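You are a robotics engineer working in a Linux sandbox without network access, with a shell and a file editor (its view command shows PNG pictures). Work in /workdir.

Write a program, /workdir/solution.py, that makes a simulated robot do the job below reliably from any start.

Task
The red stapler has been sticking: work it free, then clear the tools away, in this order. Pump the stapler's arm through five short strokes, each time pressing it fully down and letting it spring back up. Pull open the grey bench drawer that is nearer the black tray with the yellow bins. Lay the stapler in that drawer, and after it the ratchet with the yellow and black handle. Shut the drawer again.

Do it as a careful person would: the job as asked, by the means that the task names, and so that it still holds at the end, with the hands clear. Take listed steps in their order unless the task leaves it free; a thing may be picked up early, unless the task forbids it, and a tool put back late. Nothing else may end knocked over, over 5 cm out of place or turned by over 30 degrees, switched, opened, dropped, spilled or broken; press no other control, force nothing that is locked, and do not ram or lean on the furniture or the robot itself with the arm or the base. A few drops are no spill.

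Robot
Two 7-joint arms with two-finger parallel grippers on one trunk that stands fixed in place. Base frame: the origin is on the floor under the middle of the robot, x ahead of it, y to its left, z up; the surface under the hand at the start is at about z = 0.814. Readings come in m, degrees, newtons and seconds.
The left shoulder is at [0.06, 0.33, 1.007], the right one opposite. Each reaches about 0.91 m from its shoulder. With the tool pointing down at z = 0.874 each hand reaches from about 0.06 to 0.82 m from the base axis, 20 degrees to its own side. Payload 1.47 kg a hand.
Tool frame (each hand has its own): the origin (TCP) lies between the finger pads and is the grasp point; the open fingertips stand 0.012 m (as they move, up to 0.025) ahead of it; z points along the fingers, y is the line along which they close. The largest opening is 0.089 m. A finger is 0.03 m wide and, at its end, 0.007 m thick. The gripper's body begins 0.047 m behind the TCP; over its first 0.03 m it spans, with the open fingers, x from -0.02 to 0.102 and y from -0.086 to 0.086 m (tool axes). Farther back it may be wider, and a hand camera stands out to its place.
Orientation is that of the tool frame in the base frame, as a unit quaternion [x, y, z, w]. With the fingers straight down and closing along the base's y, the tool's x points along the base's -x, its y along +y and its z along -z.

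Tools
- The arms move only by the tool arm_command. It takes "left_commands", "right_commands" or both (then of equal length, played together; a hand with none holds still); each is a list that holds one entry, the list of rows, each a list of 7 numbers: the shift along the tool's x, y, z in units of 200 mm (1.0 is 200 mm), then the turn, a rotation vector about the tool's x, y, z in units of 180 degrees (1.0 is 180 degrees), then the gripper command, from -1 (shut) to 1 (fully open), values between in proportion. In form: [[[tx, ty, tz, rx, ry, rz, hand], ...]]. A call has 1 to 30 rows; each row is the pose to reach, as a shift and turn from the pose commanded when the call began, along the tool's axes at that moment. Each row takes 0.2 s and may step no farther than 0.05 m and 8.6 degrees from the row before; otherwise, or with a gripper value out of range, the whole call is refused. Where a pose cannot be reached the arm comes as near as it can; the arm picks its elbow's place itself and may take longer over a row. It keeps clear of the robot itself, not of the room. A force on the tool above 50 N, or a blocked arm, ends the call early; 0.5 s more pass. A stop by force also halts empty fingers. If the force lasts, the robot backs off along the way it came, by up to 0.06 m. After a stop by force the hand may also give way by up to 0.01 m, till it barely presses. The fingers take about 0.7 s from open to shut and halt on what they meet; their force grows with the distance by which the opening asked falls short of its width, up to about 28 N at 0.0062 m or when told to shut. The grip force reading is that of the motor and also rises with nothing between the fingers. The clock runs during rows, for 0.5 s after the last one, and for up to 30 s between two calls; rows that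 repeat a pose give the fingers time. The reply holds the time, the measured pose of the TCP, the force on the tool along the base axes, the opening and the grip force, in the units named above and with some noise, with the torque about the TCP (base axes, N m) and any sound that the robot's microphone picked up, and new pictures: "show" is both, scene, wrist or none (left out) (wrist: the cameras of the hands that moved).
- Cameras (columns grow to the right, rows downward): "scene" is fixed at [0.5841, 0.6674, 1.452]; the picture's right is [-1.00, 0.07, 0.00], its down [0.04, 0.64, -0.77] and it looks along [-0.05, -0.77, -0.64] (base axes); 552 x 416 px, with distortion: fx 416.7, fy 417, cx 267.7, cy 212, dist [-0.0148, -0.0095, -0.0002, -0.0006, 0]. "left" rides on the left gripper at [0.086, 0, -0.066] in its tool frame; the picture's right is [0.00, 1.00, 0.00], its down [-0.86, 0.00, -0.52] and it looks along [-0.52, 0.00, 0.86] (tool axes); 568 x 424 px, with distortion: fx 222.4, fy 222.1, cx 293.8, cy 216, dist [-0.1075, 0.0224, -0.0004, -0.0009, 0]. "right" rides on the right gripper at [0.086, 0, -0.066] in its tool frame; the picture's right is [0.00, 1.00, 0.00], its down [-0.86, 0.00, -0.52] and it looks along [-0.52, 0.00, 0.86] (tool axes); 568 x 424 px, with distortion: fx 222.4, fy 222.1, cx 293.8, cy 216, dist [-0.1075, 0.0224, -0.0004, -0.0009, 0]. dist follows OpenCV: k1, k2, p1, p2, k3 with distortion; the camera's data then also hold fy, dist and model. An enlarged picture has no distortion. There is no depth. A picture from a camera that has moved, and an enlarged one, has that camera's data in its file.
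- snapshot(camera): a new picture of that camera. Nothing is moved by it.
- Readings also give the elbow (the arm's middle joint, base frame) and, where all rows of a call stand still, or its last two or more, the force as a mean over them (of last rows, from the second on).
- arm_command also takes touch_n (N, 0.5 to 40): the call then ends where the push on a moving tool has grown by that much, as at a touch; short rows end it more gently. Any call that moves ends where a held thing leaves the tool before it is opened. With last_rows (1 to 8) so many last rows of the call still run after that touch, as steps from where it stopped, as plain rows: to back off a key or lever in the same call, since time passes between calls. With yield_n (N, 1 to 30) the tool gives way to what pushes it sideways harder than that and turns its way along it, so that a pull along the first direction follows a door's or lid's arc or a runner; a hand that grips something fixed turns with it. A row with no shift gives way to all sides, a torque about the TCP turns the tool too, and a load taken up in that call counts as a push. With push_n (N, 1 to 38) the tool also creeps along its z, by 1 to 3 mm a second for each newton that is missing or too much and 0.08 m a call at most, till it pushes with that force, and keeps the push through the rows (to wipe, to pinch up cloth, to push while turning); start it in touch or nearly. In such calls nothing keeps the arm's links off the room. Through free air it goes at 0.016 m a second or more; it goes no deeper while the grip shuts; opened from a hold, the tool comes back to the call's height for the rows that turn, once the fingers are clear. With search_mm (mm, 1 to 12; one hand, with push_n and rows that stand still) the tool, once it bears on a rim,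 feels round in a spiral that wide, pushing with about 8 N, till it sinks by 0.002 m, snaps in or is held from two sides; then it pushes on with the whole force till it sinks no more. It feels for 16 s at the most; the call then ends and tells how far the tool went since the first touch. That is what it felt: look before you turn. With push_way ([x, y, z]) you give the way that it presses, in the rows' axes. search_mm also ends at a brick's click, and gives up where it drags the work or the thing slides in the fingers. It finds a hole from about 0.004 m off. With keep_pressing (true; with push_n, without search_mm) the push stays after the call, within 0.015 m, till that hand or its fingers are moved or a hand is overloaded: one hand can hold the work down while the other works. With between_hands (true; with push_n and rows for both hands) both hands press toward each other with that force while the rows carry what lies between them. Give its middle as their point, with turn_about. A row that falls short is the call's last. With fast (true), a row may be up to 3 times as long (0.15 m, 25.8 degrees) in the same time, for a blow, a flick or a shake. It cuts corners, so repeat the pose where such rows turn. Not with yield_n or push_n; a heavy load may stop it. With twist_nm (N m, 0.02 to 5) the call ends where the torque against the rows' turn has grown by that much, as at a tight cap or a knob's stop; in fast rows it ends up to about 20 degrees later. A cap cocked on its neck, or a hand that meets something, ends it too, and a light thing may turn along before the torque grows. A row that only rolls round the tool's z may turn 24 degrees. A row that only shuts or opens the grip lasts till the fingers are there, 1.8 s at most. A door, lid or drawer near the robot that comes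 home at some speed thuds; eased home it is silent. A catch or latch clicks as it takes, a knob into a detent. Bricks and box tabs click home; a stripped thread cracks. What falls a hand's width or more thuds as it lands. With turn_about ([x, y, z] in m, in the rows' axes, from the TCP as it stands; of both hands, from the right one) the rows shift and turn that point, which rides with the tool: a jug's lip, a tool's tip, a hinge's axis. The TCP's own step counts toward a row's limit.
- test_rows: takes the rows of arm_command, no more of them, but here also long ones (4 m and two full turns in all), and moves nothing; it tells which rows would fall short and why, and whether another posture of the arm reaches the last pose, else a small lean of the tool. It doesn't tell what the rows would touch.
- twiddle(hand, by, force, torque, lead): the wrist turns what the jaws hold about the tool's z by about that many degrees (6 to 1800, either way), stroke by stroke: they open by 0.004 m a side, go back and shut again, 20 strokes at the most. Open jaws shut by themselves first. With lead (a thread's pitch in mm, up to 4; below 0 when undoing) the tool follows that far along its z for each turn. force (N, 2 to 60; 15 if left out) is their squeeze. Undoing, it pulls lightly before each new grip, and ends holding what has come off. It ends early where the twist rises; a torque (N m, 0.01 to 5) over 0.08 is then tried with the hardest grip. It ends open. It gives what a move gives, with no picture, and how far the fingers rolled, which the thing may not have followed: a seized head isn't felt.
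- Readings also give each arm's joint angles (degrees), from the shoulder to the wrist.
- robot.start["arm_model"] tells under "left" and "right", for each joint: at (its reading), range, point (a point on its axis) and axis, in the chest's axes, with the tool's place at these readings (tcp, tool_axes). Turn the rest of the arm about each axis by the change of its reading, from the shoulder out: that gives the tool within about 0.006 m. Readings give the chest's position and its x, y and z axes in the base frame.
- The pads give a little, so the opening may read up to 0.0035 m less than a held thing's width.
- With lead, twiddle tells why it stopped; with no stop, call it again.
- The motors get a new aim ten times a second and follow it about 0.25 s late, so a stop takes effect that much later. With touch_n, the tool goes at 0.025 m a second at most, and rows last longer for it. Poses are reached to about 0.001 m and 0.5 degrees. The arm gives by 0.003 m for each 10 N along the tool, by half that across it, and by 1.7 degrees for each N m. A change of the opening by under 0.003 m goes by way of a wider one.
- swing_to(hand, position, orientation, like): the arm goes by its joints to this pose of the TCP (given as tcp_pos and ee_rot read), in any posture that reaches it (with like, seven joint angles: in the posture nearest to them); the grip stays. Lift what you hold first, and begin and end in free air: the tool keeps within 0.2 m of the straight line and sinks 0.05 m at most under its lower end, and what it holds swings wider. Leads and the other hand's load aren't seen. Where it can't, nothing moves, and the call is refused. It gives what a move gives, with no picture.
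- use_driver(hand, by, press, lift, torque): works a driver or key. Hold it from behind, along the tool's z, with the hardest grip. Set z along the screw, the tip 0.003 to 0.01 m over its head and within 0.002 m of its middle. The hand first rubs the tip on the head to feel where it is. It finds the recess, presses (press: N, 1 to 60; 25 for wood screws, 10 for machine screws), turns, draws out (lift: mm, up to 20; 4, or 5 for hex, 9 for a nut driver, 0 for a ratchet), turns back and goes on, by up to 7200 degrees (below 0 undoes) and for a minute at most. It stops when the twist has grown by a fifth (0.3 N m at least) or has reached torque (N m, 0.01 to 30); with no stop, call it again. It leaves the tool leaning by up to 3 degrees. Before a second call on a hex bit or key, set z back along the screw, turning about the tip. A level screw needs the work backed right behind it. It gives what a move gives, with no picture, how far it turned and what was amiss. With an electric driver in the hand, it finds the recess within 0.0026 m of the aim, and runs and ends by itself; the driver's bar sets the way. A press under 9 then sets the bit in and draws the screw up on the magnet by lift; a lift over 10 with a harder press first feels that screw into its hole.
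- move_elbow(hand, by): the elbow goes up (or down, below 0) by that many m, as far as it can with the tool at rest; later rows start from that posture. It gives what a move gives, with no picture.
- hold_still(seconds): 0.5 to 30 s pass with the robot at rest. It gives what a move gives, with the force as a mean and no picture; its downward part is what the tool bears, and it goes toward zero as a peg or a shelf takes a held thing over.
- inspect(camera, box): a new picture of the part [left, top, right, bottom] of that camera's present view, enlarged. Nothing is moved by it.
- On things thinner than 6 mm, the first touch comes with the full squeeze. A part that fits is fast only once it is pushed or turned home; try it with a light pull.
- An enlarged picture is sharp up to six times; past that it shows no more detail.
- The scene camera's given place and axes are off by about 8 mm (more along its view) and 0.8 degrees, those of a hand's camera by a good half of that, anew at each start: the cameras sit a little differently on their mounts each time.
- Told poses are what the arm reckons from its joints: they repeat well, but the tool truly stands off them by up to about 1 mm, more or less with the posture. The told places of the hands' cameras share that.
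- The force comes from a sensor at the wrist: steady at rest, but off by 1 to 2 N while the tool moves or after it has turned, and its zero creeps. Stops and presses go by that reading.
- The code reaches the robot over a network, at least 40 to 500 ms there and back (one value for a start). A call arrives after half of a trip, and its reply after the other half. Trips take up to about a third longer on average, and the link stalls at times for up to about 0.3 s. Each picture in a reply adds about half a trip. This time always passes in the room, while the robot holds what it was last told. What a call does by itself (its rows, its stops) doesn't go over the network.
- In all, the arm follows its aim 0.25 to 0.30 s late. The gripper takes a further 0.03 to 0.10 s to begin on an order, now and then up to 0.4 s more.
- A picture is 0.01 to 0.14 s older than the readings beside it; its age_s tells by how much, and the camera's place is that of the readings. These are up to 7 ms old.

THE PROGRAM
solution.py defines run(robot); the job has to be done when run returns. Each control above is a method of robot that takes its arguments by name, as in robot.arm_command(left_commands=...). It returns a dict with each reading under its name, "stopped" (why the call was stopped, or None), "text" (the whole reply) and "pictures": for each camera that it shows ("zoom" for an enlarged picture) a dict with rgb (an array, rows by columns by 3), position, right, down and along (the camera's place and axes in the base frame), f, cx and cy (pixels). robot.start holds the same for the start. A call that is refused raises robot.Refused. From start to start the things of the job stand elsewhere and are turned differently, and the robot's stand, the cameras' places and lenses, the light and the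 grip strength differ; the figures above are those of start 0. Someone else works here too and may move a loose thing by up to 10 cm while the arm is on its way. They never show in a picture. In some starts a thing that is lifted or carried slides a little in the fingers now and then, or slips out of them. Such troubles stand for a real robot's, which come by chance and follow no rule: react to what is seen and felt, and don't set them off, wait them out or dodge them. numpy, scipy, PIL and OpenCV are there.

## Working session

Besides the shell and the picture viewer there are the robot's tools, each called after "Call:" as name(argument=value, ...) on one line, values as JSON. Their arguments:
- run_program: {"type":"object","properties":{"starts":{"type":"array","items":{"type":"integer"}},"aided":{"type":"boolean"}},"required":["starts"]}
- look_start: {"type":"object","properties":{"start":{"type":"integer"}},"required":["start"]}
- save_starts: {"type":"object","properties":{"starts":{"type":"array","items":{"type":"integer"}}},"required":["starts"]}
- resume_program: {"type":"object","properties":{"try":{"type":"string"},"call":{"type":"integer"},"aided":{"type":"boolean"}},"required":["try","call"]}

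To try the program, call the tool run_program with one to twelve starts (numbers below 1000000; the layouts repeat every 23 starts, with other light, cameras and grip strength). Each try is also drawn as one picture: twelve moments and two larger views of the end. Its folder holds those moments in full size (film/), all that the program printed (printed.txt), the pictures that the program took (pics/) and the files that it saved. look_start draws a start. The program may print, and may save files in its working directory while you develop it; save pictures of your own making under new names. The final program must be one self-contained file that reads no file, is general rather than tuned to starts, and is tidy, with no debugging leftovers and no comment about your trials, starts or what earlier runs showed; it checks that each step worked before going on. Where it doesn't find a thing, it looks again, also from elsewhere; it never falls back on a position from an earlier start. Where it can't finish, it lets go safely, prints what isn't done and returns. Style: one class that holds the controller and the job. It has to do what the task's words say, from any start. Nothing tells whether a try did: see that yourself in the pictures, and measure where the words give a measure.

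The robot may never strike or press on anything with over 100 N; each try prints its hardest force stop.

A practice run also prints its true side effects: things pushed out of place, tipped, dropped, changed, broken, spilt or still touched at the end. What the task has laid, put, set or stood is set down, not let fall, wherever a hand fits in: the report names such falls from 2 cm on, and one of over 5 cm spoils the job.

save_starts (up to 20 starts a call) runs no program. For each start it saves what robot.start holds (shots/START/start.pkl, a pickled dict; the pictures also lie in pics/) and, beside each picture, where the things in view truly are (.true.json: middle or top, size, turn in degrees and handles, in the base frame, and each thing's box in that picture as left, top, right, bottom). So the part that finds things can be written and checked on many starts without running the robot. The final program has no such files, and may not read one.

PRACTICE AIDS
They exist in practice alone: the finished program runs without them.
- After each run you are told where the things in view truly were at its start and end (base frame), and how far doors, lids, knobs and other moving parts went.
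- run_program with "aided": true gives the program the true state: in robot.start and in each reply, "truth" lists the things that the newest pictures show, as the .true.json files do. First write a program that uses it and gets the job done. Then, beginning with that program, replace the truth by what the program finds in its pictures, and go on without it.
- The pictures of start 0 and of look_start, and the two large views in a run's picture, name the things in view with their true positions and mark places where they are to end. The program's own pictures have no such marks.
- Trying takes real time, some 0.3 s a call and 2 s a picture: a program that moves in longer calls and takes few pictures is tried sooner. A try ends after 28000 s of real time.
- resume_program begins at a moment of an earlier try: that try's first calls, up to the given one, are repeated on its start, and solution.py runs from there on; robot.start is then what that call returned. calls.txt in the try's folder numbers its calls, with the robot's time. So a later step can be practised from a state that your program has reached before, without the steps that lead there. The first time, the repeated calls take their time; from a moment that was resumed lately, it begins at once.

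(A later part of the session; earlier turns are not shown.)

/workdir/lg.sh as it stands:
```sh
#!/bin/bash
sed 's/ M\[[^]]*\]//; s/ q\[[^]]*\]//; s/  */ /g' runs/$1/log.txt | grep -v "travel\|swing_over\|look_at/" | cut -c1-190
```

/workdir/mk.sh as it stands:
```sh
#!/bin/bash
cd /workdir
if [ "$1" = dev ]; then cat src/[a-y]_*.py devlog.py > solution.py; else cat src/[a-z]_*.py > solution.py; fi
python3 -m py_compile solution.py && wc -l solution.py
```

Call:
resume_program(try="044_start306", call=45, aided=true)

```text
start 306: the program ran to its end; ended at 365 s after 134 calls; force stops 0; side effects: none; picture: runs/045_start306/film.png
truly, at the start (base frame, m): stapler arm middle [0.749, -0.349, 0.867], turned to -0.0 degrees (shut 0.0, open 9.0); right bench drawer middle [0.839, -0.088, 0.679], slid to 0.0 (shut 0.0, open 0.36); stapler middle [0.75, -0.35, 0.842], turned 139.0 degrees; ratchet middle [0.656, -0.401, 0.842], turned 137.0 degrees
truly, at the end (base frame, m): right bench drawer middle [0.839, -0.088, 0.679], slid to 0.0 (shut 0.0, open 0.36); stapler middle [0.825, -0.248, 0.689], turned -3.0 degrees; parts bin middle [0.462, -0.556, 0.877], turned -135.0 degrees; parts bin middle [0.343, -0.674, 0.877], turned -134.0 degrees
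truly, parts that move: stapler arm turns from 0 (shut) to 9 (open) degrees: -0 at the start, -0 to -0 on the way, -0 at the end; right bench drawer slides from 0 (shut) to 360 (open) mm: 0 at the start, 0 to 347.2 on the way, 0 at the end; tare key slides from 0 (shut) to 2 (open) mm: -0 at the start, -0 to -0 on the way, -0 at the end; scale power key slides from 0 (shut) to 2 (open) mm: -0 at the start, -0 to -0 on the way, -0 at the end; remote power key slides from 0 (shut) to 2 (open) mm: -0 at the start, -0 to -0 on the way, -0 at the end; down key slides from 0 (shut) to 2 (open) mm: -0 at the start, -0 to -0 on the way, -0 at the end; lift key slides from 0 (shut) to 2 (open) mm: -0 at the start, -0 to -0 on the way, -0 at the end; come key slides from 0 (shut) to 2 (open) mm: -0 at the start, -0 to -0 on the way, -0 at the end
```

```bash
cd /workdir && ./lg.sh 045_start306 | grep -v "look_at stapler None" | cut -c1-150 | head -40
```

```text
!! ONBACK err [2. 0. 6.] 1.0
 plan x-0.008 [ 0.17 0.2 -0.96] [-0.12 0.043] 135.0 h 0.725 6.4s
30 t161.3 r take_hold/set_fingers n2 [-0.0633 0.1334 0.9755] F[0.7, -0.4, -1.1] w0.052 
 in hand [-198. 53. 235.] tilt 163 z [0.655, 0.732] arm -0.0 gf 0.0
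 see 14 line_up stapler None true (array([-0.1884, 0.0893, 0.655 ]), np.float64(1.6421496867034369), 163)
!! TROUBLE the stapler is no longer where it was
!! ONBACK err [ 2. -1. 6.] -0.0
 plan x-0.008 [ 0.17 0.2 -0.96] [-0.12 0.043] 135.0 h 0.725 4.6s
72 t241.7 r take_hold/set_fingers n2 [-0.0628 0.1343 0.9772] F[1.1, -0.5, -0.9] w0.052 
 in hand [-199. 54. 236.] tilt 163 z [0.655, 0.732] arm -0.0 gf 0.0
 see 32 line_up stapler None true (array([-0.1884, 0.0893, 0.655 ]), np.float64(1.6421496867034369), 163)
75 t250.1 r take_hold/take_hold n14 [-0.1828 0.0787 0.7134] F[-0.1, -0.3, -0.1] w0.052 
 in hand [ 7. -0. 23.] tilt 163 z [0.655, 0.732] arm -0.0 gf 0.0
76 t251.8 r shut_on/set_fingers n2 [-0.1828 0.079 0.7133] F[-0.2, 0.0, -0.2] w0.0372 
 see 33 holds_well stapler None true (array([-0.1848, 0.0886, 0.656 ]), np.float64(1.5897898091436071), 163)
78 t254.7 r lay_in/carry n9 [-0.1144 0.0406 0.7578] F[-0.5, -0.3, -1.9] w0.0372 
 in hand [ 6. 4. 22.] tilt 164 z [0.701, 0.774] arm -0.0 gf 27.4
79 t255.7 r lay_in/carry n2 [-0.1143 0.0408 0.7522] F[-0.4, 0.3, -1.7] w0.0372 
 in hand [ 6. 3. 21.] tilt 163 z [0.694, 0.769] arm -0.0 gf 27.4
80 t258.3 r lay_in/carry n10 [-0.1126 0.0388 0.7157] F[-0.5, 0.1, -2.3] w0.0372 
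 in hand [ 6. 4. 22.] tilt 164 z [0.659, 0.732] arm -0.0 gf 27.4
81 t259.6 r set_down/shift n16 [-0.1123 0.0389 0.7135] F[-0.1, -0.3, -1.9] w0.0372 STOP stopped in row 4 (right hand): touch
 in hand [ 6. 3. 22.] tilt 164 z [0.657, 0.729] arm -0.0 gf 27.3
82 t260.9 r set_down/shift n15 [-0.1122 0.0384 0.7132] F[0.4, -0.1, -0.8] w0.0372 STOP stopped in row 4 (right hand): touch
 in hand [ 5. 4. 21.] tilt 164 z [0.657, 0.729] arm -0.0 gf 27.5
83 t262.1 r set_down/set_fingers n2 [-0.1123 0.0386 0.7131] F[-0.1, 0.6, -0.1] w0.0492 
 in hand [ 8. 1. 25.] tilt 167 z [0.658, 0.722] arm -0.0 gf 0.0
84 t263.4 r lay_in/shift n3 [-0.1127 0.0389 0.7427] F[0.1, -0.1, -0.1] w0.0492 
85 t264.4 r lay_in/carry n2 [-0.1143 0.0399 0.7581] F[-0.2, -0.3, -0.3] w0.0492 
 in hand [-2. 11. 69.] tilt 169 z [0.66, 0.718] arm -0.0 gf 0.0
 see 37 look_at ratchet [-0.3516 -0.2922 0.826 ] 92 roll 0.0 dip 0.00 trust 0.60 err [ 0.2 -0.9 0. ] 0.4
 plan x0.039 [-0.17 0. -0.98] [0.04 0.036] 165.0 h 0.871 1.7s
99 t289.1 r take_hold/set_fingers n2 [-0.3909 -0.2424 1.0143] F[1.7, -0.4, -1.6] w0.0439 
 in hand [ 9. 0. 183.] tilt 0 z [0.826, 0.858] arm -0.0 gf 0.0
 see 38 line_up ratchet [-0.3515 -0.2923 0.826 ] 92 roll 0.0 dip 0.00 trust 0.60 err [ 0.3 -0.9 0. ] -0.0
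102 t294.7 r take_hold/take_hold n14 [-0.3532 -0.2532 0.8545] F[0.0, 0.0, -0.2] w0.0439 
 in hand [35. 0. 19.] tilt 0 z [0.826, 0.858] arm -0.0 gf 0.1
103 t296.1 r shut_on/set_fingers n2 [-0.3529 -0.2533 0.8551] F[0.3, -0.3, 0.5] w0.0156 
 see 39 holds_well ratchet [-0.3515 -0.2915 0.826 ] 92 roll 0.0 dip 0.00 trust 0.60 err [-0.4 0.6 0. ] -1.0
105 t302.1 r lay_in/carry n26 [-0.2004 -0.1127 0.9001] F[-0.3, 0.0, -2.4] w0.0156 
```

```bash
cd /workdir && ./mk.sh && awk 'length>120{print FILENAME": "FNR}' solution.py; grep -n "truth\|pickle\|nudge\|colour_cloud\|tip_over" solution.py; grep -n "print(" solution.py; python3 -m pyflakes solution.py 2>&1 | head; cp solution.py sol_final_v6.py; cp -r src src_v6; sed -n '/def plan_carry/,/the job$/p' solution.py
```

```text
1346 solution.py
1296:            print(f"The {kind.name} slipped into the drawer, and stays as it fell.")
1338:                print(f"Stopped, since {trouble}. Not done: {'; '.join(name for name, *_ in steps[number:])}.")
1342:            print(f"The hands could not be taken clear: {trouble}.")
python3.13: No module named pyflakes
    def plan_carry(self, kind, grip, spot):
        """Stations (u, n, z, yaw) on a tool's way to a spot: low, round the scale, always over bench or drawer."""
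        place, entry = self.places[kind], self.entry(kind, spot)
        gates = [[LANE, place.p[1]], [LANE, FRONT_N - 0.02], [LANE, min(entry.p[1], 0.02)]]
        gates = [] if in_drawer(place) else gates[int(place.p[0] < LANE):]
        headings = sorted(place.yaw + np.radians(np.arange(-180, 181, 15)),
                          key=lambda heading: abs(heading - place.yaw) + 1.1 * abs(wrap(spot.yaw - heading)))
        # A tool that is taken on its side or aslant may hang down from the fingers.
        lifts = (0.125, 0.15, 0.10, 0.07) if place.roll or place.pitch else (0.045, 0.07, 0.105, 0.15)
        over = entry.p + (kind.size[0] / 2 - grip.p[0] if place.pitch else 0) * turn(UP, spot.yaw)[:, 0]
        for lift, heading in itertools.product(lifts, headings):
            height, yaw = place.p[2] + lift, heading + wrap(spot.yaw - heading)
            stations = np.array([[*place.p[:2], place.p[2] + 0.015, place.yaw], [*place.p[:2], height, place.yaw],
                                 *([*gate, height, heading] for gate in gates), [*over[:2], height, yaw],
                                 [*entry.p[:2], FLOOR_Z + 0.07, yaw], [*entry.p[:2], FLOOR_Z + 0.035, yaw],
                                 [*spot.p[:2], FLOOR_Z + 0.035, yaw]])
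            way, body = self.through(stations, 0.02), box_points(kind, place.roll)
            if self.clearance(placed(body, self.through(stations[1:-3], 0.02)), self.drawer).min() < 0.015:
                continue
            gaps = [self.distance_to(other, placed(body, way)).min(axis=1) for other in self.places.keys() - {kind}]
            if any(gap.min() < min(0.015, gap[0], gap[-1]) for gap in gaps):
                continue
            joints, spare, room = self.assess(TOOL_HAND, self.hand_at(way, grip), kind.grip_width, holding=kind)
            if spare.min() > 0 and room.min() > 0.002 and np.abs(np.diff(joints, axis=0)).max() < 40:
                return stations
        return None

    @staticmethod
    def through(stations, step):
        """Places at short steps along a row of stations (u, n, z, yaw)."""
        legs = [np.linspace(a, b, int(max(np.linalg.norm(b[:3] - a[:3]) / step, abs(b[3] - a[3]) / 0.12)) + 2)[1:]
                for a, b in zip(stations, stations[1:])]
        steps = np.vstack([stations[:1], *legs])
        return Place(steps[:, :3], steps[:, 3])

    def plan_stowing(self, kind, later):
        """A grip on a tool, a spot for it in the drawer and the stations on its way there, or None."""
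        options = self.options(kind)
        for _, grip, spot in self.leaving_room(options, kind, later)[:150]:
            stations = self.plan_carry(kind, grip, spot)
            if stations is not None:
                return grip, spot, stations
        return None

    def carry(self, grip, stations, step, **options):
        """Take the hand along stations; tells whether it got to the last one."""
        poses = [Pose(*pose) for pose in zip(*self.hand_at(self.through(stations, step), grip))]
        return not self.follow(TOOL_HAND, poses, **options)["stopped"] and self.is_at(TOOL_HAND, poses[-1], 0.012)

    def set_down(self, height):
        """Lower the hand till what it holds bears, and let go; tells whether that was felt at about that height."""
        felt = False
        for force in (4, 9):
            above = self.pose(TOOL_HAND).p[2] - height
            if self.holds() and (above > 0.004 or not felt):
                felt = bool(self.shift(TOOL_HAND, -(above + 0.012) * UP, 0.003, touch_n=force)["stopped"])
        felt = felt and self.holds() and self.pose(TOOL_HAND).p[2] < height + 0.04
        self.set_fingers(TOOL_HAND, min(self.width(TOOL_HAND) + 0.012, FULL_OPENING))
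        return felt

    def lay_out(self, goal):
        """Land a ratchet that hangs by its collar on its head, and bring the hand down behind that in an arc."""
        self.shift(TOOL_HAND, (goal.p[2] + 0.03 - self.pose(TOOL_HAND).p[2]) * UP, 0.004, touch_n=3)
        span = self.pose(TOOL_HAND).p - goal.p
        arc = [Pose(goal.p + span * [1 - np.sin(angle), 1 - np.sin(angle), np.cos(angle)], goal.R)
               for angle in np.linspace(0.05, 1.2, 24)]
        self.follow(TOOL_HAND, arc, touch_n=10)

    def lay_in(self, kind, grip, spot, stations):
        """Take a tool to its spot in the drawer, set it down there, and bring the hand out again."""
        self.take_hold(kind, grip, to_carry=True)
        self.lifts[kind] += 1
        hangs = self.places.pop(kind).pitch != 0
        self.lost_heading.pop(kind, None)
        if not (self.carry(grip, stations[:-3], 0.02) and (hangs or self.carry(grip, stations[-4:-2], 0.012))):
            along = self.pose(TOOL_HAND).R @ grip.R[0] @ self.bench.R
            self.lost_heading[kind] = np.arctan2(along[1], along[0])
            raise self.Trouble(f"the {kind.name} did not get to the drawer")
        if hangs:
            self.lay_out(self.hand_at(self.entry(kind, spot), grip))
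        self.carry(grip, stations[-2 if hangs else -3:], 0.005, touch_n=5)
        laid = self.set_down(self.hand_at(spot, grip).p[2])
        self.shift(TOOL_HAND, 0.03 * UP, 0.012)
        self.carry(grip, stations[[-3, -4]], 0.02)
        self.places[kind] = spot
        if not laid:
            raise self.Trouble(f"the {kind.name} was not felt to bear on the drawer's floor")

    def stow(self, kind, later=None):
        """Lay a tool in the drawer and see it lie there. One that has slipped into the drawer is laid anew."""
        if self.floor_map is None:
            middle = self.drawer / 2 - 0.06
            self.floor_map = self.map_floor([self.look_at(TOOL_HAND, [u, middle, FLOOR_Z], 0.38, 10, roll)
                                             for u, roll in ((-0.08, -60), (0.06, 0))])
        inside, plan = in_drawer(self.find(kind)), None
        if inside and kind is RATCHET and STAPLER in self.places:
            self.look_closely(STAPLER)
        if not inside or self.misses < 4:
            if self.misses % 3 == 2 or not any(cost < 3.5 for cost, *_ in self.grips(kind)):
                self.fetch(kind)
            plan = self.plan_stowing(kind, later)
        place = self.places[kind]
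        if plan is None and place.p[2] + kind.size[2] + kind.size[0] / 2 * abs(place.pitch) < RIM_Z:
            print(f"The {kind.name} slipped into the drawer, and stays as it fell.")
            self.misses = 0
            return
        if plan is None:
            raise self.Trouble(f"the hand can't take the {kind.name} from where it lies to the drawer")
        self.lay_in(kind, *plan)
        place = self.look_closely(kind)
        if place is not None and not in_drawer(place):
            raise self.Trouble(f"the {kind.name} is not in the drawer")

    # ------------------------------------------------------------------ the job
```

Call:
run_program(starts=[400,401,402,403,404,405,406,407,408,409,410,411])

```text
start 400: the program ran to its end; ended at 269 s after 127 calls; force stops 0; side effects: none; picture: runs/046_start400/film.png
truly, at the start (base frame, m): stapler arm middle [0.605, -0.173, 0.867], turned to -0.0 degrees (shut 0.0, open 9.0); right bench drawer middle [0.875, 0.018, 0.679], slid to 0.0 (shut 0.0, open 0.36); stapler middle [0.605, -0.172, 0.842], turned -64.0 degrees; ratchet middle [0.723, -0.414, 0.842], turned -56.0 degrees; parts bin middle [0.378, -0.568, 0.877], turned -134.0 degrees; parts bin middle [0.497, -0.45, 0.877], turned -135.0 degrees
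truly, at the end (base frame, m): stapler arm middle [0.882, -0.13, 0.69], turned to -0.0 degrees (shut 0.0, open 9.0); right bench drawer middle [0.875, 0.018, 0.679], slid to 0.0 (shut 0.0, open 0.36); parts bin middle [0.378, -0.568, 0.877], turned -134.0 degrees; parts bin middle [0.497, -0.45, 0.877], turned -135.0 degrees
truly, parts that move: stapler arm turns from 0 (shut) to 9 (open) degrees: -0 at the start, -0 to 9 on the way, -0 at the end; right bench drawer slides from 0 (shut) to 360 (open) mm: 0 at the start, 0 to 344.8 on the way, 0 at the end; tare key slides from 0 (shut) to 2 (open) mm: -0 at the start, -0 to -0 on the way, -0 at the end; scale power key slides from 0 (shut) to 2 (open) mm: -0 at the start, -0 to -0 on the way, -0 at the end; remote power key slides from 0 (shut) to 2 (open) mm: -0 at the start, -0 to -0 on the way, -0 at the end; down key slides from 0 (shut) to 2 (open) mm: -0 at the start, -0 to -0 on the way, -0 at the end; lift key slides from 0 (shut) to 2 (open) mm: -0 at the start, -0 to -0 on the way, -0 at the end; come key slides from 0 (shut) to 2 (open) mm: -0 at the start, -0 to -0 on the way, -0 at the end

start 401: the program ran to its end; ended at 253 s after 125 calls; force stops 0; side effects: none; picture: runs/046_start401/film.png
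truly, at the start (base frame, m): stapler arm middle [0.836, -0.107, 0.867], turned to -0.0 degrees (shut 0.0, open 9.0); right bench drawer middle [0.706, 0.181, 0.679], slid to 0.0 (shut 0.0, open 0.36); stapler middle [0.835, -0.108, 0.842], turned 40.0 degrees; ratchet middle [0.695, -0.261, 0.842], turned -34.0 degrees; scale power key middle [0.622, 0.14, 0.869], slid to -0.0 (shut 0.0, open 0.002); tare key middle [0.622, 0.1, 0.869], slid to -0.0 (shut 0.0, open 0.002)
truly, at the end (base frame, m): stapler arm middle [0.707, 0.217, 0.698], turned to -0.0 degrees (shut 0.0, open 9.0); right bench drawer middle [0.706, 0.181, 0.679], slid to 0.0 (shut 0.0, open 0.36); stapler middle [0.704, 0.22, 0.673], turned -30.0 degrees; ratchet middle [0.648, 0.081, 0.665], turned -75.0 degrees; nut middle [0.63, 0.623, 0.844], turned 25.0 degrees; bolt middle [0.658, 0.457, 0.839], turned 66.0 degrees; nut middle [0.664, 0.604, 0.844], turned -90.0 degrees; nut middle [0.658, 0.632, 0.844], turned 2.0 degrees; nut middle [0.652, 0.665, 0.844], turned -21.0 degrees; steel parts dish middle [0.66, 0.635, 0.847], turned -90.0 degrees; bolt middle [0.684, 0.507, 0.839], turned -176.0 degrees
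truly, parts that move: stapler arm turns from 0 (shut) to 9 (open) degrees: -0 at the start, -0 to 9 on the way, -0 at the end; right bench drawer slides from 0 (shut) to 360 (open) mm: 0 at the start, 0 to 220.4 on the way, 0 at the end; scale power key slides from 0 (shut) to 2 (open) mm: -0 at the start, -0 to -0 on the way, -0 at the end; tare key slides from 0 (shut) to 2 (open) mm: -0 at the start, -0 to -0 on the way, -0 at the end; remote power key slides from 0 (shut) to 2 (open) mm: -0 at the start, -0 to -0 on the way, -0 at the end; down key slides from 0 (shut) to 2 (open) mm: -0 at the start, -0 to -0 on the way, -0 at the end; lift key slides from 0 (shut) to 2 (open) mm: -0 at the start, -0 to -0 on the way, -0 at the end; come key slides from 0 (shut) to 2 (open) mm: -0 at the start, -0 to -0 on the way, -0 at the end

start 402: the program ran to its end; ended at 240 s after 127 calls; force stops 0; side effects: none; picture: runs/046_start402/film.png
truly, at the start (base frame, m): stapler arm middle [0.821, -0.157, 0.867], turned to -0.0 degrees (shut 0.0, open 9.0); right bench drawer middle [0.945, 0.018, 0.679], slid to 0.0 (shut 0.0, open 0.36); stapler middle [0.822, -0.158, 0.842], turned 154.0 degrees; ratchet middle [0.71, -0.293, 0.842], turned 162.0 degrees
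truly, at the end (base frame, m): stapler arm middle [0.941, -0.118, 0.69], turned to -0.0 degrees (shut 0.0, open 9.0); right bench drawer middle [0.945, 0.018, 0.679], slid to -0.0 (shut 0.0, open 0.36); ratchet middle [0.833, -0.011, 0.665], turned -119.0 degrees; parts bin middle [0.449, -0.568, 0.877], turned -134.0 degrees; parts bin middle [0.568, -0.45, 0.877], turned -135.0 degrees
truly, parts that move: stapler arm turns from 0 (shut) to 9 (open) degrees: -0 at the start, -0 to 9 on the way, -0 at the end; right bench drawer slides from 0 (shut) to 360 (open) mm: 0 at the start, 0 to 344.8 on the way, -0 at the end; tare key slides from 0 (shut) to 2 (open) mm: -0 at the start, -0 to -0 on the way, -0 at the end; scale power key slides from 0 (shut) to 2 (open) mm: -0 at the start, -0 to -0 on the way, -0 at the end; remote power key slides from 0 (shut) to 2 (open) mm: -0 at the start, -0 to -0 on the way, -0 at the end; down key slides from 0 (shut) to 2 (open) mm: -0 at the start, -0 to -0 on the way, -0 at the end; lift key slides from 0 (shut) to 2 (open) mm: -0 at the start, -0 to -0 on the way, -0 at the end; come key slides from 0 (shut) to 2 (open) mm: -0 at the start, -0 to -0 on the way, -0 at the end

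start 403: the program ran to its end; ended at 242 s after 114 calls; force stops 0; side effects: none; picture: runs/046_start403/film.png
truly, at the start (base frame, m): stapler arm middle [0.847, -0.164, 0.867], turned to -0.0 degrees (shut 0.0, open 9.0); right bench drawer middle [0.945, 0.018, 0.679], slid to 0.0 (shut 0.0, open 0.36); stapler middle [0.848, -0.165, 0.842], turned 151.0 degrees; ratchet middle [0.633, -0.201, 0.842], turned 29.0 degrees; parts bin middle [0.568, -0.45, 0.877], turned -135.0 degrees
truly, at the end (base frame, m): stapler arm middle [0.965, -0.115, 0.69], turned to -0.0 degrees (shut 0.0, open 9.0); right bench drawer middle [0.945, 0.018, 0.679], slid to -0.0 (shut 0.0, open 0.36); ratchet middle [0.834, -0.011, 0.665], turned 60.0 degrees; parts bin middle [0.449, -0.568, 0.877], turned -134.0 degrees; parts bin middle [0.568, -0.45, 0.877], turned -135.0 degrees
truly, parts that move: stapler arm turns from 0 (shut) to 9 (open) degrees: -0 at the start, -0 to 9 on the way, -0 at the end; right bench drawer slides from 0 (shut) to 360 (open) mm: 0 at the start, 0 to 343.5 on the way, -0 at the end; tare key slides from 0 (shut) to 2 (open) mm: -0 at the start, -0 to -0 on the way, -0 at the end; scale power key slides from 0 (shut) to 2 (open) mm: -0 at the start, -0 to -0 on the way, -0 at the end; remote power key slides from 0 (shut) to 2 (open) mm: -0 at the start, -0 to -0 on the way, -0 at the end; down key slides from 0 (shut) to 2 (open) mm: -0 at the start, -0 to -0 on the way, -0 at the end; lift key slides from 0 (shut) to 2 (open) mm: -0 at the start, -0 to -0 on the way, -0 at the end; come key slides from 0 (shut) to 2 (open) mm: -0 at the start, -0 to -0 on the way, -0 at the end

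start 404: the program ran to its end; ended at 269 s after 127 calls; force stops 0; side effects: none; picture: runs/046_start404/film.png
truly, at the start (base frame, m): stapler arm middle [0.735, -0.428, 0.867], turned to -0.0 degrees (shut 0.0, open 9.0); right bench drawer middle [0.627, -0.23, 0.679], slid to 0.0 (shut 0.0, open 0.36); stapler middle [0.736, -0.428, 0.842], turned -158.0 degrees; ratchet middle [0.721, -0.71, 0.842], turned 86.0 degrees; tare key middle [0.511, -0.228, 0.869], slid to -0.0 (shut 0.0, open 0.002); scale power key middle [0.539, -0.2, 0.869], slid to -0.0 (shut 0.0, open 0.002); parts bin middle [0.25, -0.698, 0.877], turned -135.0 degrees; parts scale middle [0.665, -0.219, 0.863], turned -135.0 degrees
truly, at the end (base frame, m): stapler arm middle [0.534, -0.224, 0.69], turned to -0.0 degrees (shut 0.0, open 9.0); right bench drawer middle [0.627, -0.23, 0.679], slid to -0.0 (shut 0.0, open 0.36); stapler middle [0.535, -0.223, 0.665], turned -120.0 degrees; ratchet middle [0.64, -0.269, 0.665], turned 75.0 degrees; parts bin middle [0.25, -0.698, 0.877], turned -135.0 degrees; tare key middle [0.511, -0.228, 0.869], slid to -0.0 (shut 0.0, open 0.002); parts bin middle [0.131, -0.815, 0.877], turned -134.0 degrees
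truly, parts that move: stapler arm turns from 0 (shut) to 9 (open) degrees: -0 at the start, -0 to 9 on the way, -0 at the end; right bench drawer slides from 0 (shut) to 360 (open) mm: 0 at the start, 0 to 221.9 on the way, -0 at the end; tare key slides from 0 (shut) to 2 (open) mm: -0 at the start, -0 to -0 on the way, -0 at the end; scale power key slides from 0 (shut) to 2 (open) mm: -0 at the start, -0 to -0 on the way, -0 at the end; down key slides from 0 (shut) to 2 (open) mm: -0 at the start, -0 to -0 on the way, -0 at the end; come key slides from 0 (shut) to 2 (open) mm: -0 at the start, -0 to -0 on the way, -0 at the end; remote power key slides from 0 (shut) to 2 (open) mm: -0 at the start, -0 to -0 on the way, -0 at the end; lift key slides from 0 (shut) to 2 (open) mm: -0 at the start, -0 to -0 on the way, -0 at the end

start 405: the program ran to its end; ended at 264 s after 115 calls; force stops 0; side effects: none; picture: runs/046_start405/film.png
truly, at the start (base frame, m): stapler arm middle [0.782, -0.193, 0.867], turned to -0.0 degrees (shut 0.0, open 9.0); right bench drawer middle [0.945, 0.018, 0.679], slid to 0.0 (shut 0.0, open 0.36); stapler middle [0.784, -0.194, 0.842], turned 145.0 degrees; ratchet middle [0.709, -0.387, 0.842], turned 146.0 degrees; parts bin middle [0.568, -0.45, 0.877], turned -135.0 degrees; parts bin middle [0.449, -0.568, 0.877], turned -134.0 degrees
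truly, at the end (base frame, m): stapler arm middle [0.936, -0.116, 0.69], turned to -0.0 degrees (shut 0.0, open 9.0); right bench drawer middle [0.945, 0.018, 0.679], slid to -0.0 (shut 0.0, open 0.36); parts bin middle [0.449, -0.568, 0.877], turned -134.0 degrees; parts bin middle [0.568, -0.45, 0.877], turned -135.0 degrees
truly, parts that move: stapler arm turns from 0 (shut) to 9 (open) degrees: -0 at the start, -0 to 9 on the way, -0 at the end; right bench drawer slides from 0 (shut) to 360 (open) mm: 0 at the start, 0 to 342.8 on the way, -0 at the end; tare key slides from 0 (shut) to 2 (open) mm: -0 at the start, -0 to -0 on the way, -0 at the end; scale power key slides from 0 (shut) to 2 (open) mm: -0 at the start, -0 to -0 on the way, -0 at the end; remote power key slides from 0 (shut) to 2 (open) mm: -0 at the start, -0 to -0 on the way, -0 at the end; down key slides from 0 (shut) to 2 (open) mm: -0 at the start, -0 to -0 on the way, -0 at the end; lift key slides from 0 (shut) to 2 (open) mm: -0 at the start, -0 to -0 on the way, -0 at the end; come key slides from 0 (shut) to 2 (open) mm: -0 at the start, -0 to -0 on the way, -0 at the end

start 406: the program ran to its end; ended at 278 s after 124 calls; force stops 0; side effects: none; picture: runs/046_start406/film.png
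truly, at the start (base frame, m): stapler arm middle [0.556, -0.288, 0.867], turned to -0.0 degrees (shut 0.0, open 9.0); right bench drawer middle [0.875, -0.053, 0.679], slid to 0.0 (shut 0.0, open 0.36); stapler middle [0.555, -0.289, 0.842], turned 52.0 degrees; ratchet middle [0.698, -0.388, 0.842], turned 70.0 degrees; parts bin middle [0.497, -0.521, 0.877], turned -135.0 degrees; tare key middle [0.758, -0.051, 0.869], slid to -0.0 (shut 0.0, open 0.002)
truly, at the end (base frame, m): stapler arm middle [0.881, -0.198, 0.69], turned to -0.0 degrees (shut 0.0, open 9.0); right bench drawer middle [0.875, -0.053, 0.679], slid to -0.0 (shut 0.0, open 0.36); ratchet middle [0.761, -0.082, 0.665], turned 60.0 degrees; parts bin middle [0.378, -0.638, 0.877], turned -134.0 degrees; parts bin middle [0.497, -0.521, 0.877], turned -135.0 degrees
truly, parts that move: stapler arm turns from 0 (shut) to 9 (open) degrees: -0 at the start, -0 to 9 on the way, -0 at the end; right bench drawer slides from 0 (shut) to 360 (open) mm: 0 at the start, 0 to 344.8 on the way, -0 at the end; tare key slides from 0 (shut) to 2 (open) mm: -0 at the start, -0 to -0 on the way, -0 at the end; remote power key slides from 0 (shut) to 2 (open) mm: -0 at the start, -0 to -0 on the way, -0 at the end; scale power key slides from 0 (shut) to 2 (open) mm: -0 at the start, -0 to -0 on the way, -0 at the end; down key slides from 0 (shut) to 2 (open) mm: -0 at the start, -0 to -0 on the way, -0 at the end; lift key slides from 0 (shut) to 2 (open) mm: -0 at the start, -0 to -0 on the way, -0 at the end; come key slides from 0 (shut) to 2 (open) mm: -0 at the start, -0 to -0 on the way, -0 at the end

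start 407: the program ran to its end; ended at 285 s after 126 calls; force stops 0; side effects: none; picture: runs/046_start407/film.png
truly, at the start (base frame, m): stapler arm middle [0.579, -0.184, 0.867], turned to -0.0 degrees (shut 0.0, open 9.0); right bench drawer middle [0.91, -0.018, 0.679], slid to 0.0 (shut 0.0, open 0.36); stapler middle [0.58, -0.184, 0.842], turned -153.0 degrees; ratchet middle [0.69, -0.374, 0.842], turned 70.0 degrees; parts bin middle [0.414, -0.603, 0.877], turned -134.0 degrees; parts bin middle [0.533, -0.486, 0.877], turned -135.0 degrees
truly, at the end (base frame, m): stapler arm middle [0.903, -0.151, 0.69], turned to -0.0 degrees (shut 0.0, open 9.0); right bench drawer middle [0.91, -0.018, 0.679], slid to -0.0 (shut 0.0, open 0.36); ratchet middle [0.797, -0.041, 0.665], turned -120.0 degrees; parts bin middle [0.414, -0.603, 0.877], turned -134.0 degrees; parts bin middle [0.533, -0.486, 0.877], turned -135.0 degrees
truly, parts that move: stapler arm turns from 0 (shut) to 9 (open) degrees: -0 at the start, -0 to 9 on the way, -0 at the end; right bench drawer slides from 0 (shut) to 360 (open) mm: 0 at the start, 0 to 347.2 on the way, -0 at the end; tare key slides from 0 (shut) to 2 (open) mm: -0 at the start, -0 to -0 on the way, -0 at the end; scale power key slides from 0 (shut) to 2 (open) mm: -0 at the start, -0 to -0 on the way, -0 at the end; remote power key slides from 0 (shut) to 2 (open) mm: -0 at the start, -0 to -0 on the way, -0 at the end; down key slides from 0 (shut) to 2 (open) mm: -0 at the start, -0 to -0 on the way, -0 at the end; lift key slides from 0 (shut) to 2 (open) mm: -0 at the start, -0 to -0 on the way, -0 at the end

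start 408: the program ran to its end; ended at 270 s after 116 calls; force stops 0; side effects: none; picture: runs/046_start408/film.png
truly, at the start (base frame, m): stapler arm middle [0.557, -0.132, 0.867], turned to -0.0 degrees (shut 0.0, open 9.0); right bench drawer middle [0.875, 0.018, 0.679], slid to 0.0 (shut 0.0, open 0.36); stapler middle [0.557, -0.134, 0.842], turned 62.0 degrees; ratchet middle [0.681, -0.3, 0.842], turned 57.0 degrees; parts bin middle [0.497, -0.45, 0.877], turned -135.0 degrees; tare key middle [0.758, 0.02, 0.869], slid to -0.0 (shut 0.0, open 0.002)
truly, at the end (base frame, m): stapler arm middle [0.874, -0.119, 0.69], turned to -0.0 degrees (shut 0.0, open 9.0); right bench drawer middle [0.875, 0.018, 0.679], slid to -0.0 (shut 0.0, open 0.36); parts bin middle [0.378, -0.568, 0.877], turned -134.0 degrees; parts bin middle [0.497, -0.45, 0.877], turned -135.0 degrees
truly, parts that move: stapler arm turns from 0 (shut) to 9 (open) degrees: -0 at the start, -0 to 9 on the way, -0 at the end; right bench drawer slides from 0 (shut) to 360 (open) mm: 0 at the start, 0 to 347.1 on the way, -0 at the end; tare key slides from 0 (shut) to 2 (open) mm: -0 at the start, -0 to -0 on the way, -0 at the end; remote power key slides from 0 (shut) to 2 (open) mm: -0 at the start, -0 to -0 on the way, -0 at the end; down key slides from 0 (shut) to 2 (open) mm: -0 at the start, -0 to -0 on the way, -0 at the end; scale power key slides from 0 (shut) to 2 (open) mm: -0 at the start, -0 to -0 on the way, -0 at the end; lift key slides from 0 (shut) to 2 (open) mm: -0 at the start, -0 to -0 on the way, -0 at the end; come key slides from 0 (shut) to 2 (open) mm: -0 at the start, -0 to -0 on the way, -0 at the end

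start 409: the program ran to its end; ended at 229 s after 116 calls; force stops 0; side effects: none; picture: runs/046_start409/film.png
truly, at the start (base frame, m): stapler arm middle [0.721, -0.077, 0.867], turned to -0.0 degrees (shut 0.0, open 9.0); right bench drawer middle [0.875, 0.018, 0.679], slid to 0.0 (shut 0.0, open 0.36); stapler middle [0.72, -0.076, 0.842], turned -52.0 degrees; ratchet middle [0.692, -0.37, 0.842], turned 53.0 degrees; parts bin middle [0.497, -0.45, 0.877], turned -135.0 degrees; parts bin middle [0.378, -0.568, 0.877], turned -134.0 degrees
truly, at the end (base frame, m): stapler arm middle [0.908, -0.098, 0.69], turned to -0.0 degrees (shut 0.0, open 9.0); right bench drawer middle [0.875, 0.018, 0.679], slid to -0.0 (shut 0.0, open 0.36); ratchet middle [0.765, -0.011, 0.665], turned 60.0 degrees; parts bin middle [0.378, -0.568, 0.877], turned -134.0 degrees; parts bin middle [0.497, -0.45, 0.877], turned -135.0 degrees
truly, parts that move: stapler arm turns from 0 (shut) to 9 (open) degrees: -0 at the start, -0 to 9 on the way, -0 at the end; right bench drawer slides from 0 (shut) to 360 (open) mm: 0 at the start, 0 to 344.8 on the way, -0 at the end; tare key slides from 0 (shut) to 2 (open) mm: -0 at the start, -0 to -0 on the way, -0 at the end; scale power key slides from 0 (shut) to 2 (open) mm: -0 at the start, -0 to -0 on the way, -0 at the end; down key slides from 0 (shut) to 2 (open) mm: -0 at the start, -0 to -0 on the way, -0 at the end; remote power key slides from 0 (shut) to 2 (open) mm: -0 at the start, -0 to -0 on the way, -0 at the end; come key slides from 0 (shut) to 2 (open) mm: -0 at the start, -0 to -0 on the way, -0 at the end; lift key slides from 0 (shut) to 2 (open) mm: -0 at the start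, -0 to -0 on the way, -0 at the end

start 410: the program ran to its end; ended at 233 s after 112 calls; force stops 0; side effects: none; picture: runs/046_start410/film.png
truly, at the start (base frame, m): stapler arm middle [0.633, -0.143, 0.867], turned to -0.0 degrees (shut 0.0, open 9.0); right bench drawer middle [0.839, -0.018, 0.679], slid to 0.0 (shut 0.0, open 0.36); stapler middle [0.633, -0.142, 0.842], turned -102.0 degrees; ratchet middle [0.562, -0.299, 0.842], turned -68.0 degrees; parts bin middle [0.462, -0.486, 0.877], turned -135.0 degrees; tare key middle [0.723, -0.016, 0.869], slid to -0.0 (shut 0.0, open 0.002); parts bin middle [0.343, -0.603, 0.877], turned -134.0 degrees; scale power key middle [0.751, 0.013, 0.869], slid to -0.0 (shut 0.0, open 0.002)
truly, at the end (base frame, m): right bench drawer middle [0.839, -0.018, 0.679], slid to 0.0 (shut 0.0, open 0.36); parts bin middle [0.343, -0.603, 0.877], turned -134.0 degrees; parts bin middle [0.462, -0.486, 0.877], turned -135.0 degrees
truly, parts that move: stapler arm turns from 0 (shut) to 9 (open) degrees: -0 at the start, -0 to 9 on the way, -0 at the end; right bench drawer slides from 0 (shut) to 360 (open) mm: 0 at the start, 0 to 346.1 on the way, 0 at the end; tare key slides from 0 (shut) to 2 (open) mm: -0 at the start, -0 to -0 on the way, -0 at the end; scale power key slides from 0 (shut) to 2 (open) mm: -0 at the start, -0 to -0 on the way, -0 at the end; remote power key slides from 0 (shut) to 2 (open) mm: -0 at the start, -0 to -0 on the way, -0 at the end

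start 411: the program ran to its end; ended at 308 s after 148 calls; force stops 0; side effects: none; picture: runs/046_start411/film.png
truly, at the start (base frame, m): stapler arm middle [0.882, -0.09, 0.867], turned to -0.0 degrees (shut 0.0, open 9.0); right bench drawer middle [0.706, 0.081, 0.679], slid to 0.0 (shut 0.0, open 0.36); stapler middle [0.883, -0.09, 0.842], turned 171.0 degrees; ratchet middle [0.805, -0.188, 0.842], turned -10.0 degrees; scale power key middle [0.622, 0.04, 0.869], slid to -0.0 (shut 0.0, open 0.002); tare key middle [0.622, 0.0, 0.869], slid to -0.0 (shut 0.0, open 0.002)
truly, at the end (base frame, m): stapler arm middle [0.721, 0.123, 0.698], turned to -0.0 degrees (shut 0.0, open 9.0); right bench drawer middle [0.706, 0.081, 0.679], slid to 0.0 (shut 0.0, open 0.36); stapler middle [0.721, 0.125, 0.672], turned 166.0 degrees; nut middle [0.63, 0.523, 0.844], turned 25.0 degrees; print key middle [0.655, 0.655, 0.901], slid to -0.0 (shut 0.0, open 0.002); nut middle [0.652, 0.565, 0.844], turned -21.0 degrees; nut middle [0.658, 0.532, 0.844], turned 2.0 degrees; nut middle [0.664, 0.504, 0.844], turned -90.0 degrees; steel parts dish middle [0.66, 0.535, 0.847], turned -90.0 degrees; printer power key middle [0.655, 0.735, 0.901], slid to -0.0 (shut 0.0, open 0.002); nut middle [0.686, 0.519, 0.844], turned -67.0 degrees; nut middle [0.69, 0.546, 0.844], turned -44.0 degrees
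truly, parts that move: stapler arm turns from 0 (shut) to 9 (open) degrees: -0 at the start, -0 to 9 on the way, -0 at the end; right bench drawer slides from 0 (shut) to 360 (open) mm: 0 at the start, 0 to 214.8 on the way, 0 at the end; scale power key slides from 0 (shut) to 2 (open) mm: -0 at the start, -0 to -0 on the way, -0 at the end; tare key slides from 0 (shut) to 2 (open) mm: -0 at the start, -0 to -0 on the way, -0 at the end; print key slides from 0 (shut) to 2 (open) mm: -0 at the start, -0 to -0 on the way, -0 at the end; printer power key slides from 0 (shut) to 2 (open) mm: -0 at the start, -0 to -0 on the way, -0 at the end; remote power key slides from 0 (shut) to 2 (open) mm: -0 at the start, -0 to -0 on the way, -0 at the end; down key slides from 0 (shut) to 2 (open) mm: -0 at the start, -0 to -0 on the way, -0 at the end
```

```bash
cd /workdir; cat sheet.py seq.py; python3 sheet.py 046
```

```text
import sys,glob,json,re,numpy as np
from PIL import Image, ImageDraw
ds=sorted(glob.glob(f'runs/{sys.argv[1]}_*'))
W,H=426,318
im=Image.new('RGB',(W*4,H*((len(ds)+3)//4)))
for i,d in enumerate(ds):
    fs=sorted(glob.glob(d+'/pics/*right.png'))[1:]
    J=[json.load(open(f[:-3]+'json')) for f in fs]
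    P=np.array([j['position'] for j in J])
    runs=[];n=1
    for a,b in zip(P,P[1:]):
        if np.linalg.norm(a-b)<0.012: n+=1
        else: runs.append(n); n=1
    runs.append(n)
    k=max(k for k,j in enumerate(J) if j['position'][2]>0.885 and j['along'][2]<-0.8)
    print(d[5:],'pics',len(fs),'same-pose runs',[r for r in runs if r>2],'printed:',open(d+'/printed.txt').read().strip())
    a=Image.open(fs[k]).convert('RGB').resize((W,H)); ImageDraw.Draw(a).text((4,4),d[9:]+' '+fs[k].split('/')[-1],fill='lime')
    im.paste(a,(W*(i%4),H*(i//4)))
im.save('pics/a.png')
import sys,glob
from PIL import Image, ImageDraw
fs=[]
for a in sys.argv[1:]:
    r,k=a.split(':'); d=glob.glob(f'runs/*_start{r}')
    d=[x for x in sorted(d) if not glob.glob(x+'/log.txt')][-1]
    fs+=sorted(glob.glob(d+'/pics/*right*.png'))[int(k):]
W,H=284,212
n=len(fs); C=6
im=Image.new('RGB',(W*C,H*((n+C-1)//C)))
for i,f in enumerate(fs):
    a=Image.open(f).convert('RGB').resize((W,H)); ImageDraw.Draw(a).text((4,4),f.split('/')[1][9:]+' '+f.split('/')[-1][:3],fill='lime')
    im.paste(a,(W*(i%C),H*(i//C)))
im.save('pics/a.png')
046_start400 pics 23 same-pose runs [6] printed: 
046_start401 pics 27 same-pose runs [6] printed: 
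046_start402 pics 25 same-pose runs [6] printed: 
046_start403 pics 21 same-pose runs [6] printed: 
046_start404 pics 27 same-pose runs [6] printed: 
046_start405 pics 21 same-pose runs [6] printed: 
046_start406 pics 23 same-pose runs [6] printed: 
046_start407 pics 23 same-pose runs [6] printed: 
046_start408 pics 21 same-pose runs [6] printed: 
046_start409 pics 21 same-pose runs [6] printed: 
046_start410 pics 21 same-pose runs [6] printed: 
046_start411 pics 29 same-pose runs [6] printed: 
```

View /workdir/pics/a.png

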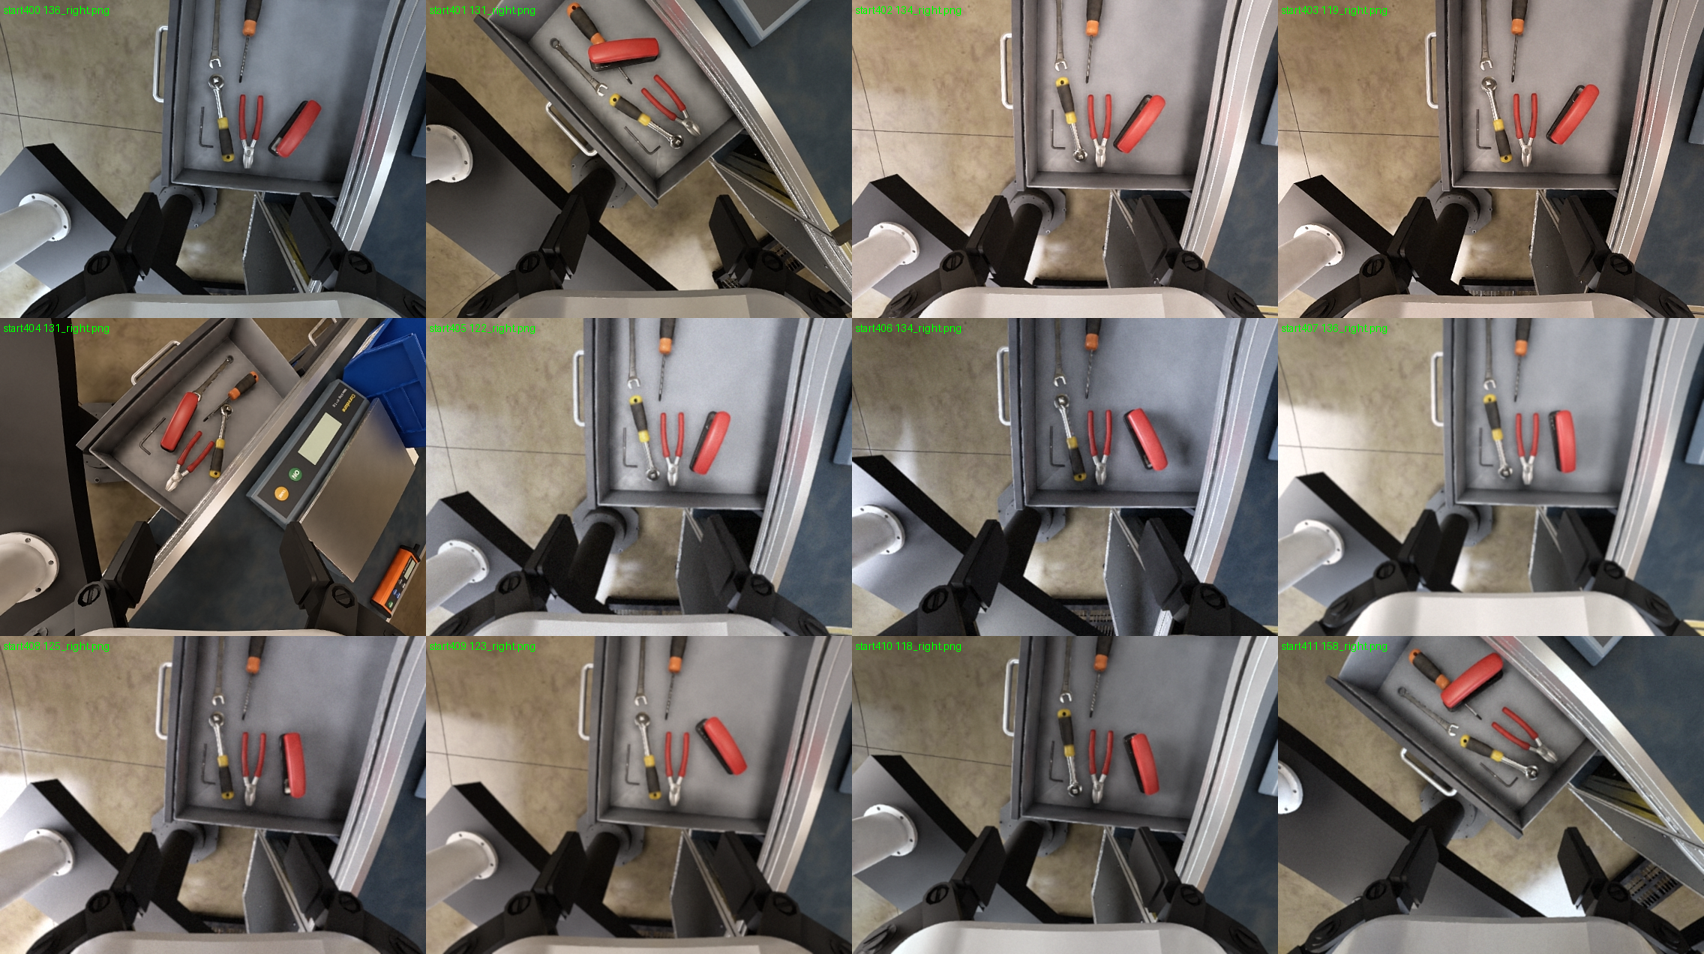

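```bash
cd /workdir && cmp solution.py sol_final_v6.py && echo same && cat seq.py && ls runs/046 && ls runs/046/*401*/pics | head -80
```

```text
same
import sys,glob
from PIL import Image, ImageDraw
fs=[]
for a in sys.argv[1:]:
    r,k=a.split(':'); d=glob.glob(f'runs/*_start{r}')
    d=[x for x in sorted(d) if not glob.glob(x+'/log.txt')][-1]
    fs+=sorted(glob.glob(d+'/pics/*right*.png'))[int(k):]
W,H=284,212
n=len(fs); C=6
im=Image.new('RGB',(W*C,H*((n+C-1)//C)))
for i,f in enumerate(fs):
    a=Image.open(f).convert('RGB').resize((W,H)); ImageDraw.Draw(a).text((4,4),f.split('/')[1][9:]+' '+f.split('/')[-1][:3],fill='lime')
    im.paste(a,(W*(i%C),H*(i//C)))
im.save('pics/a.png')ls: cannot access 'runs/046': No such file or directory
```

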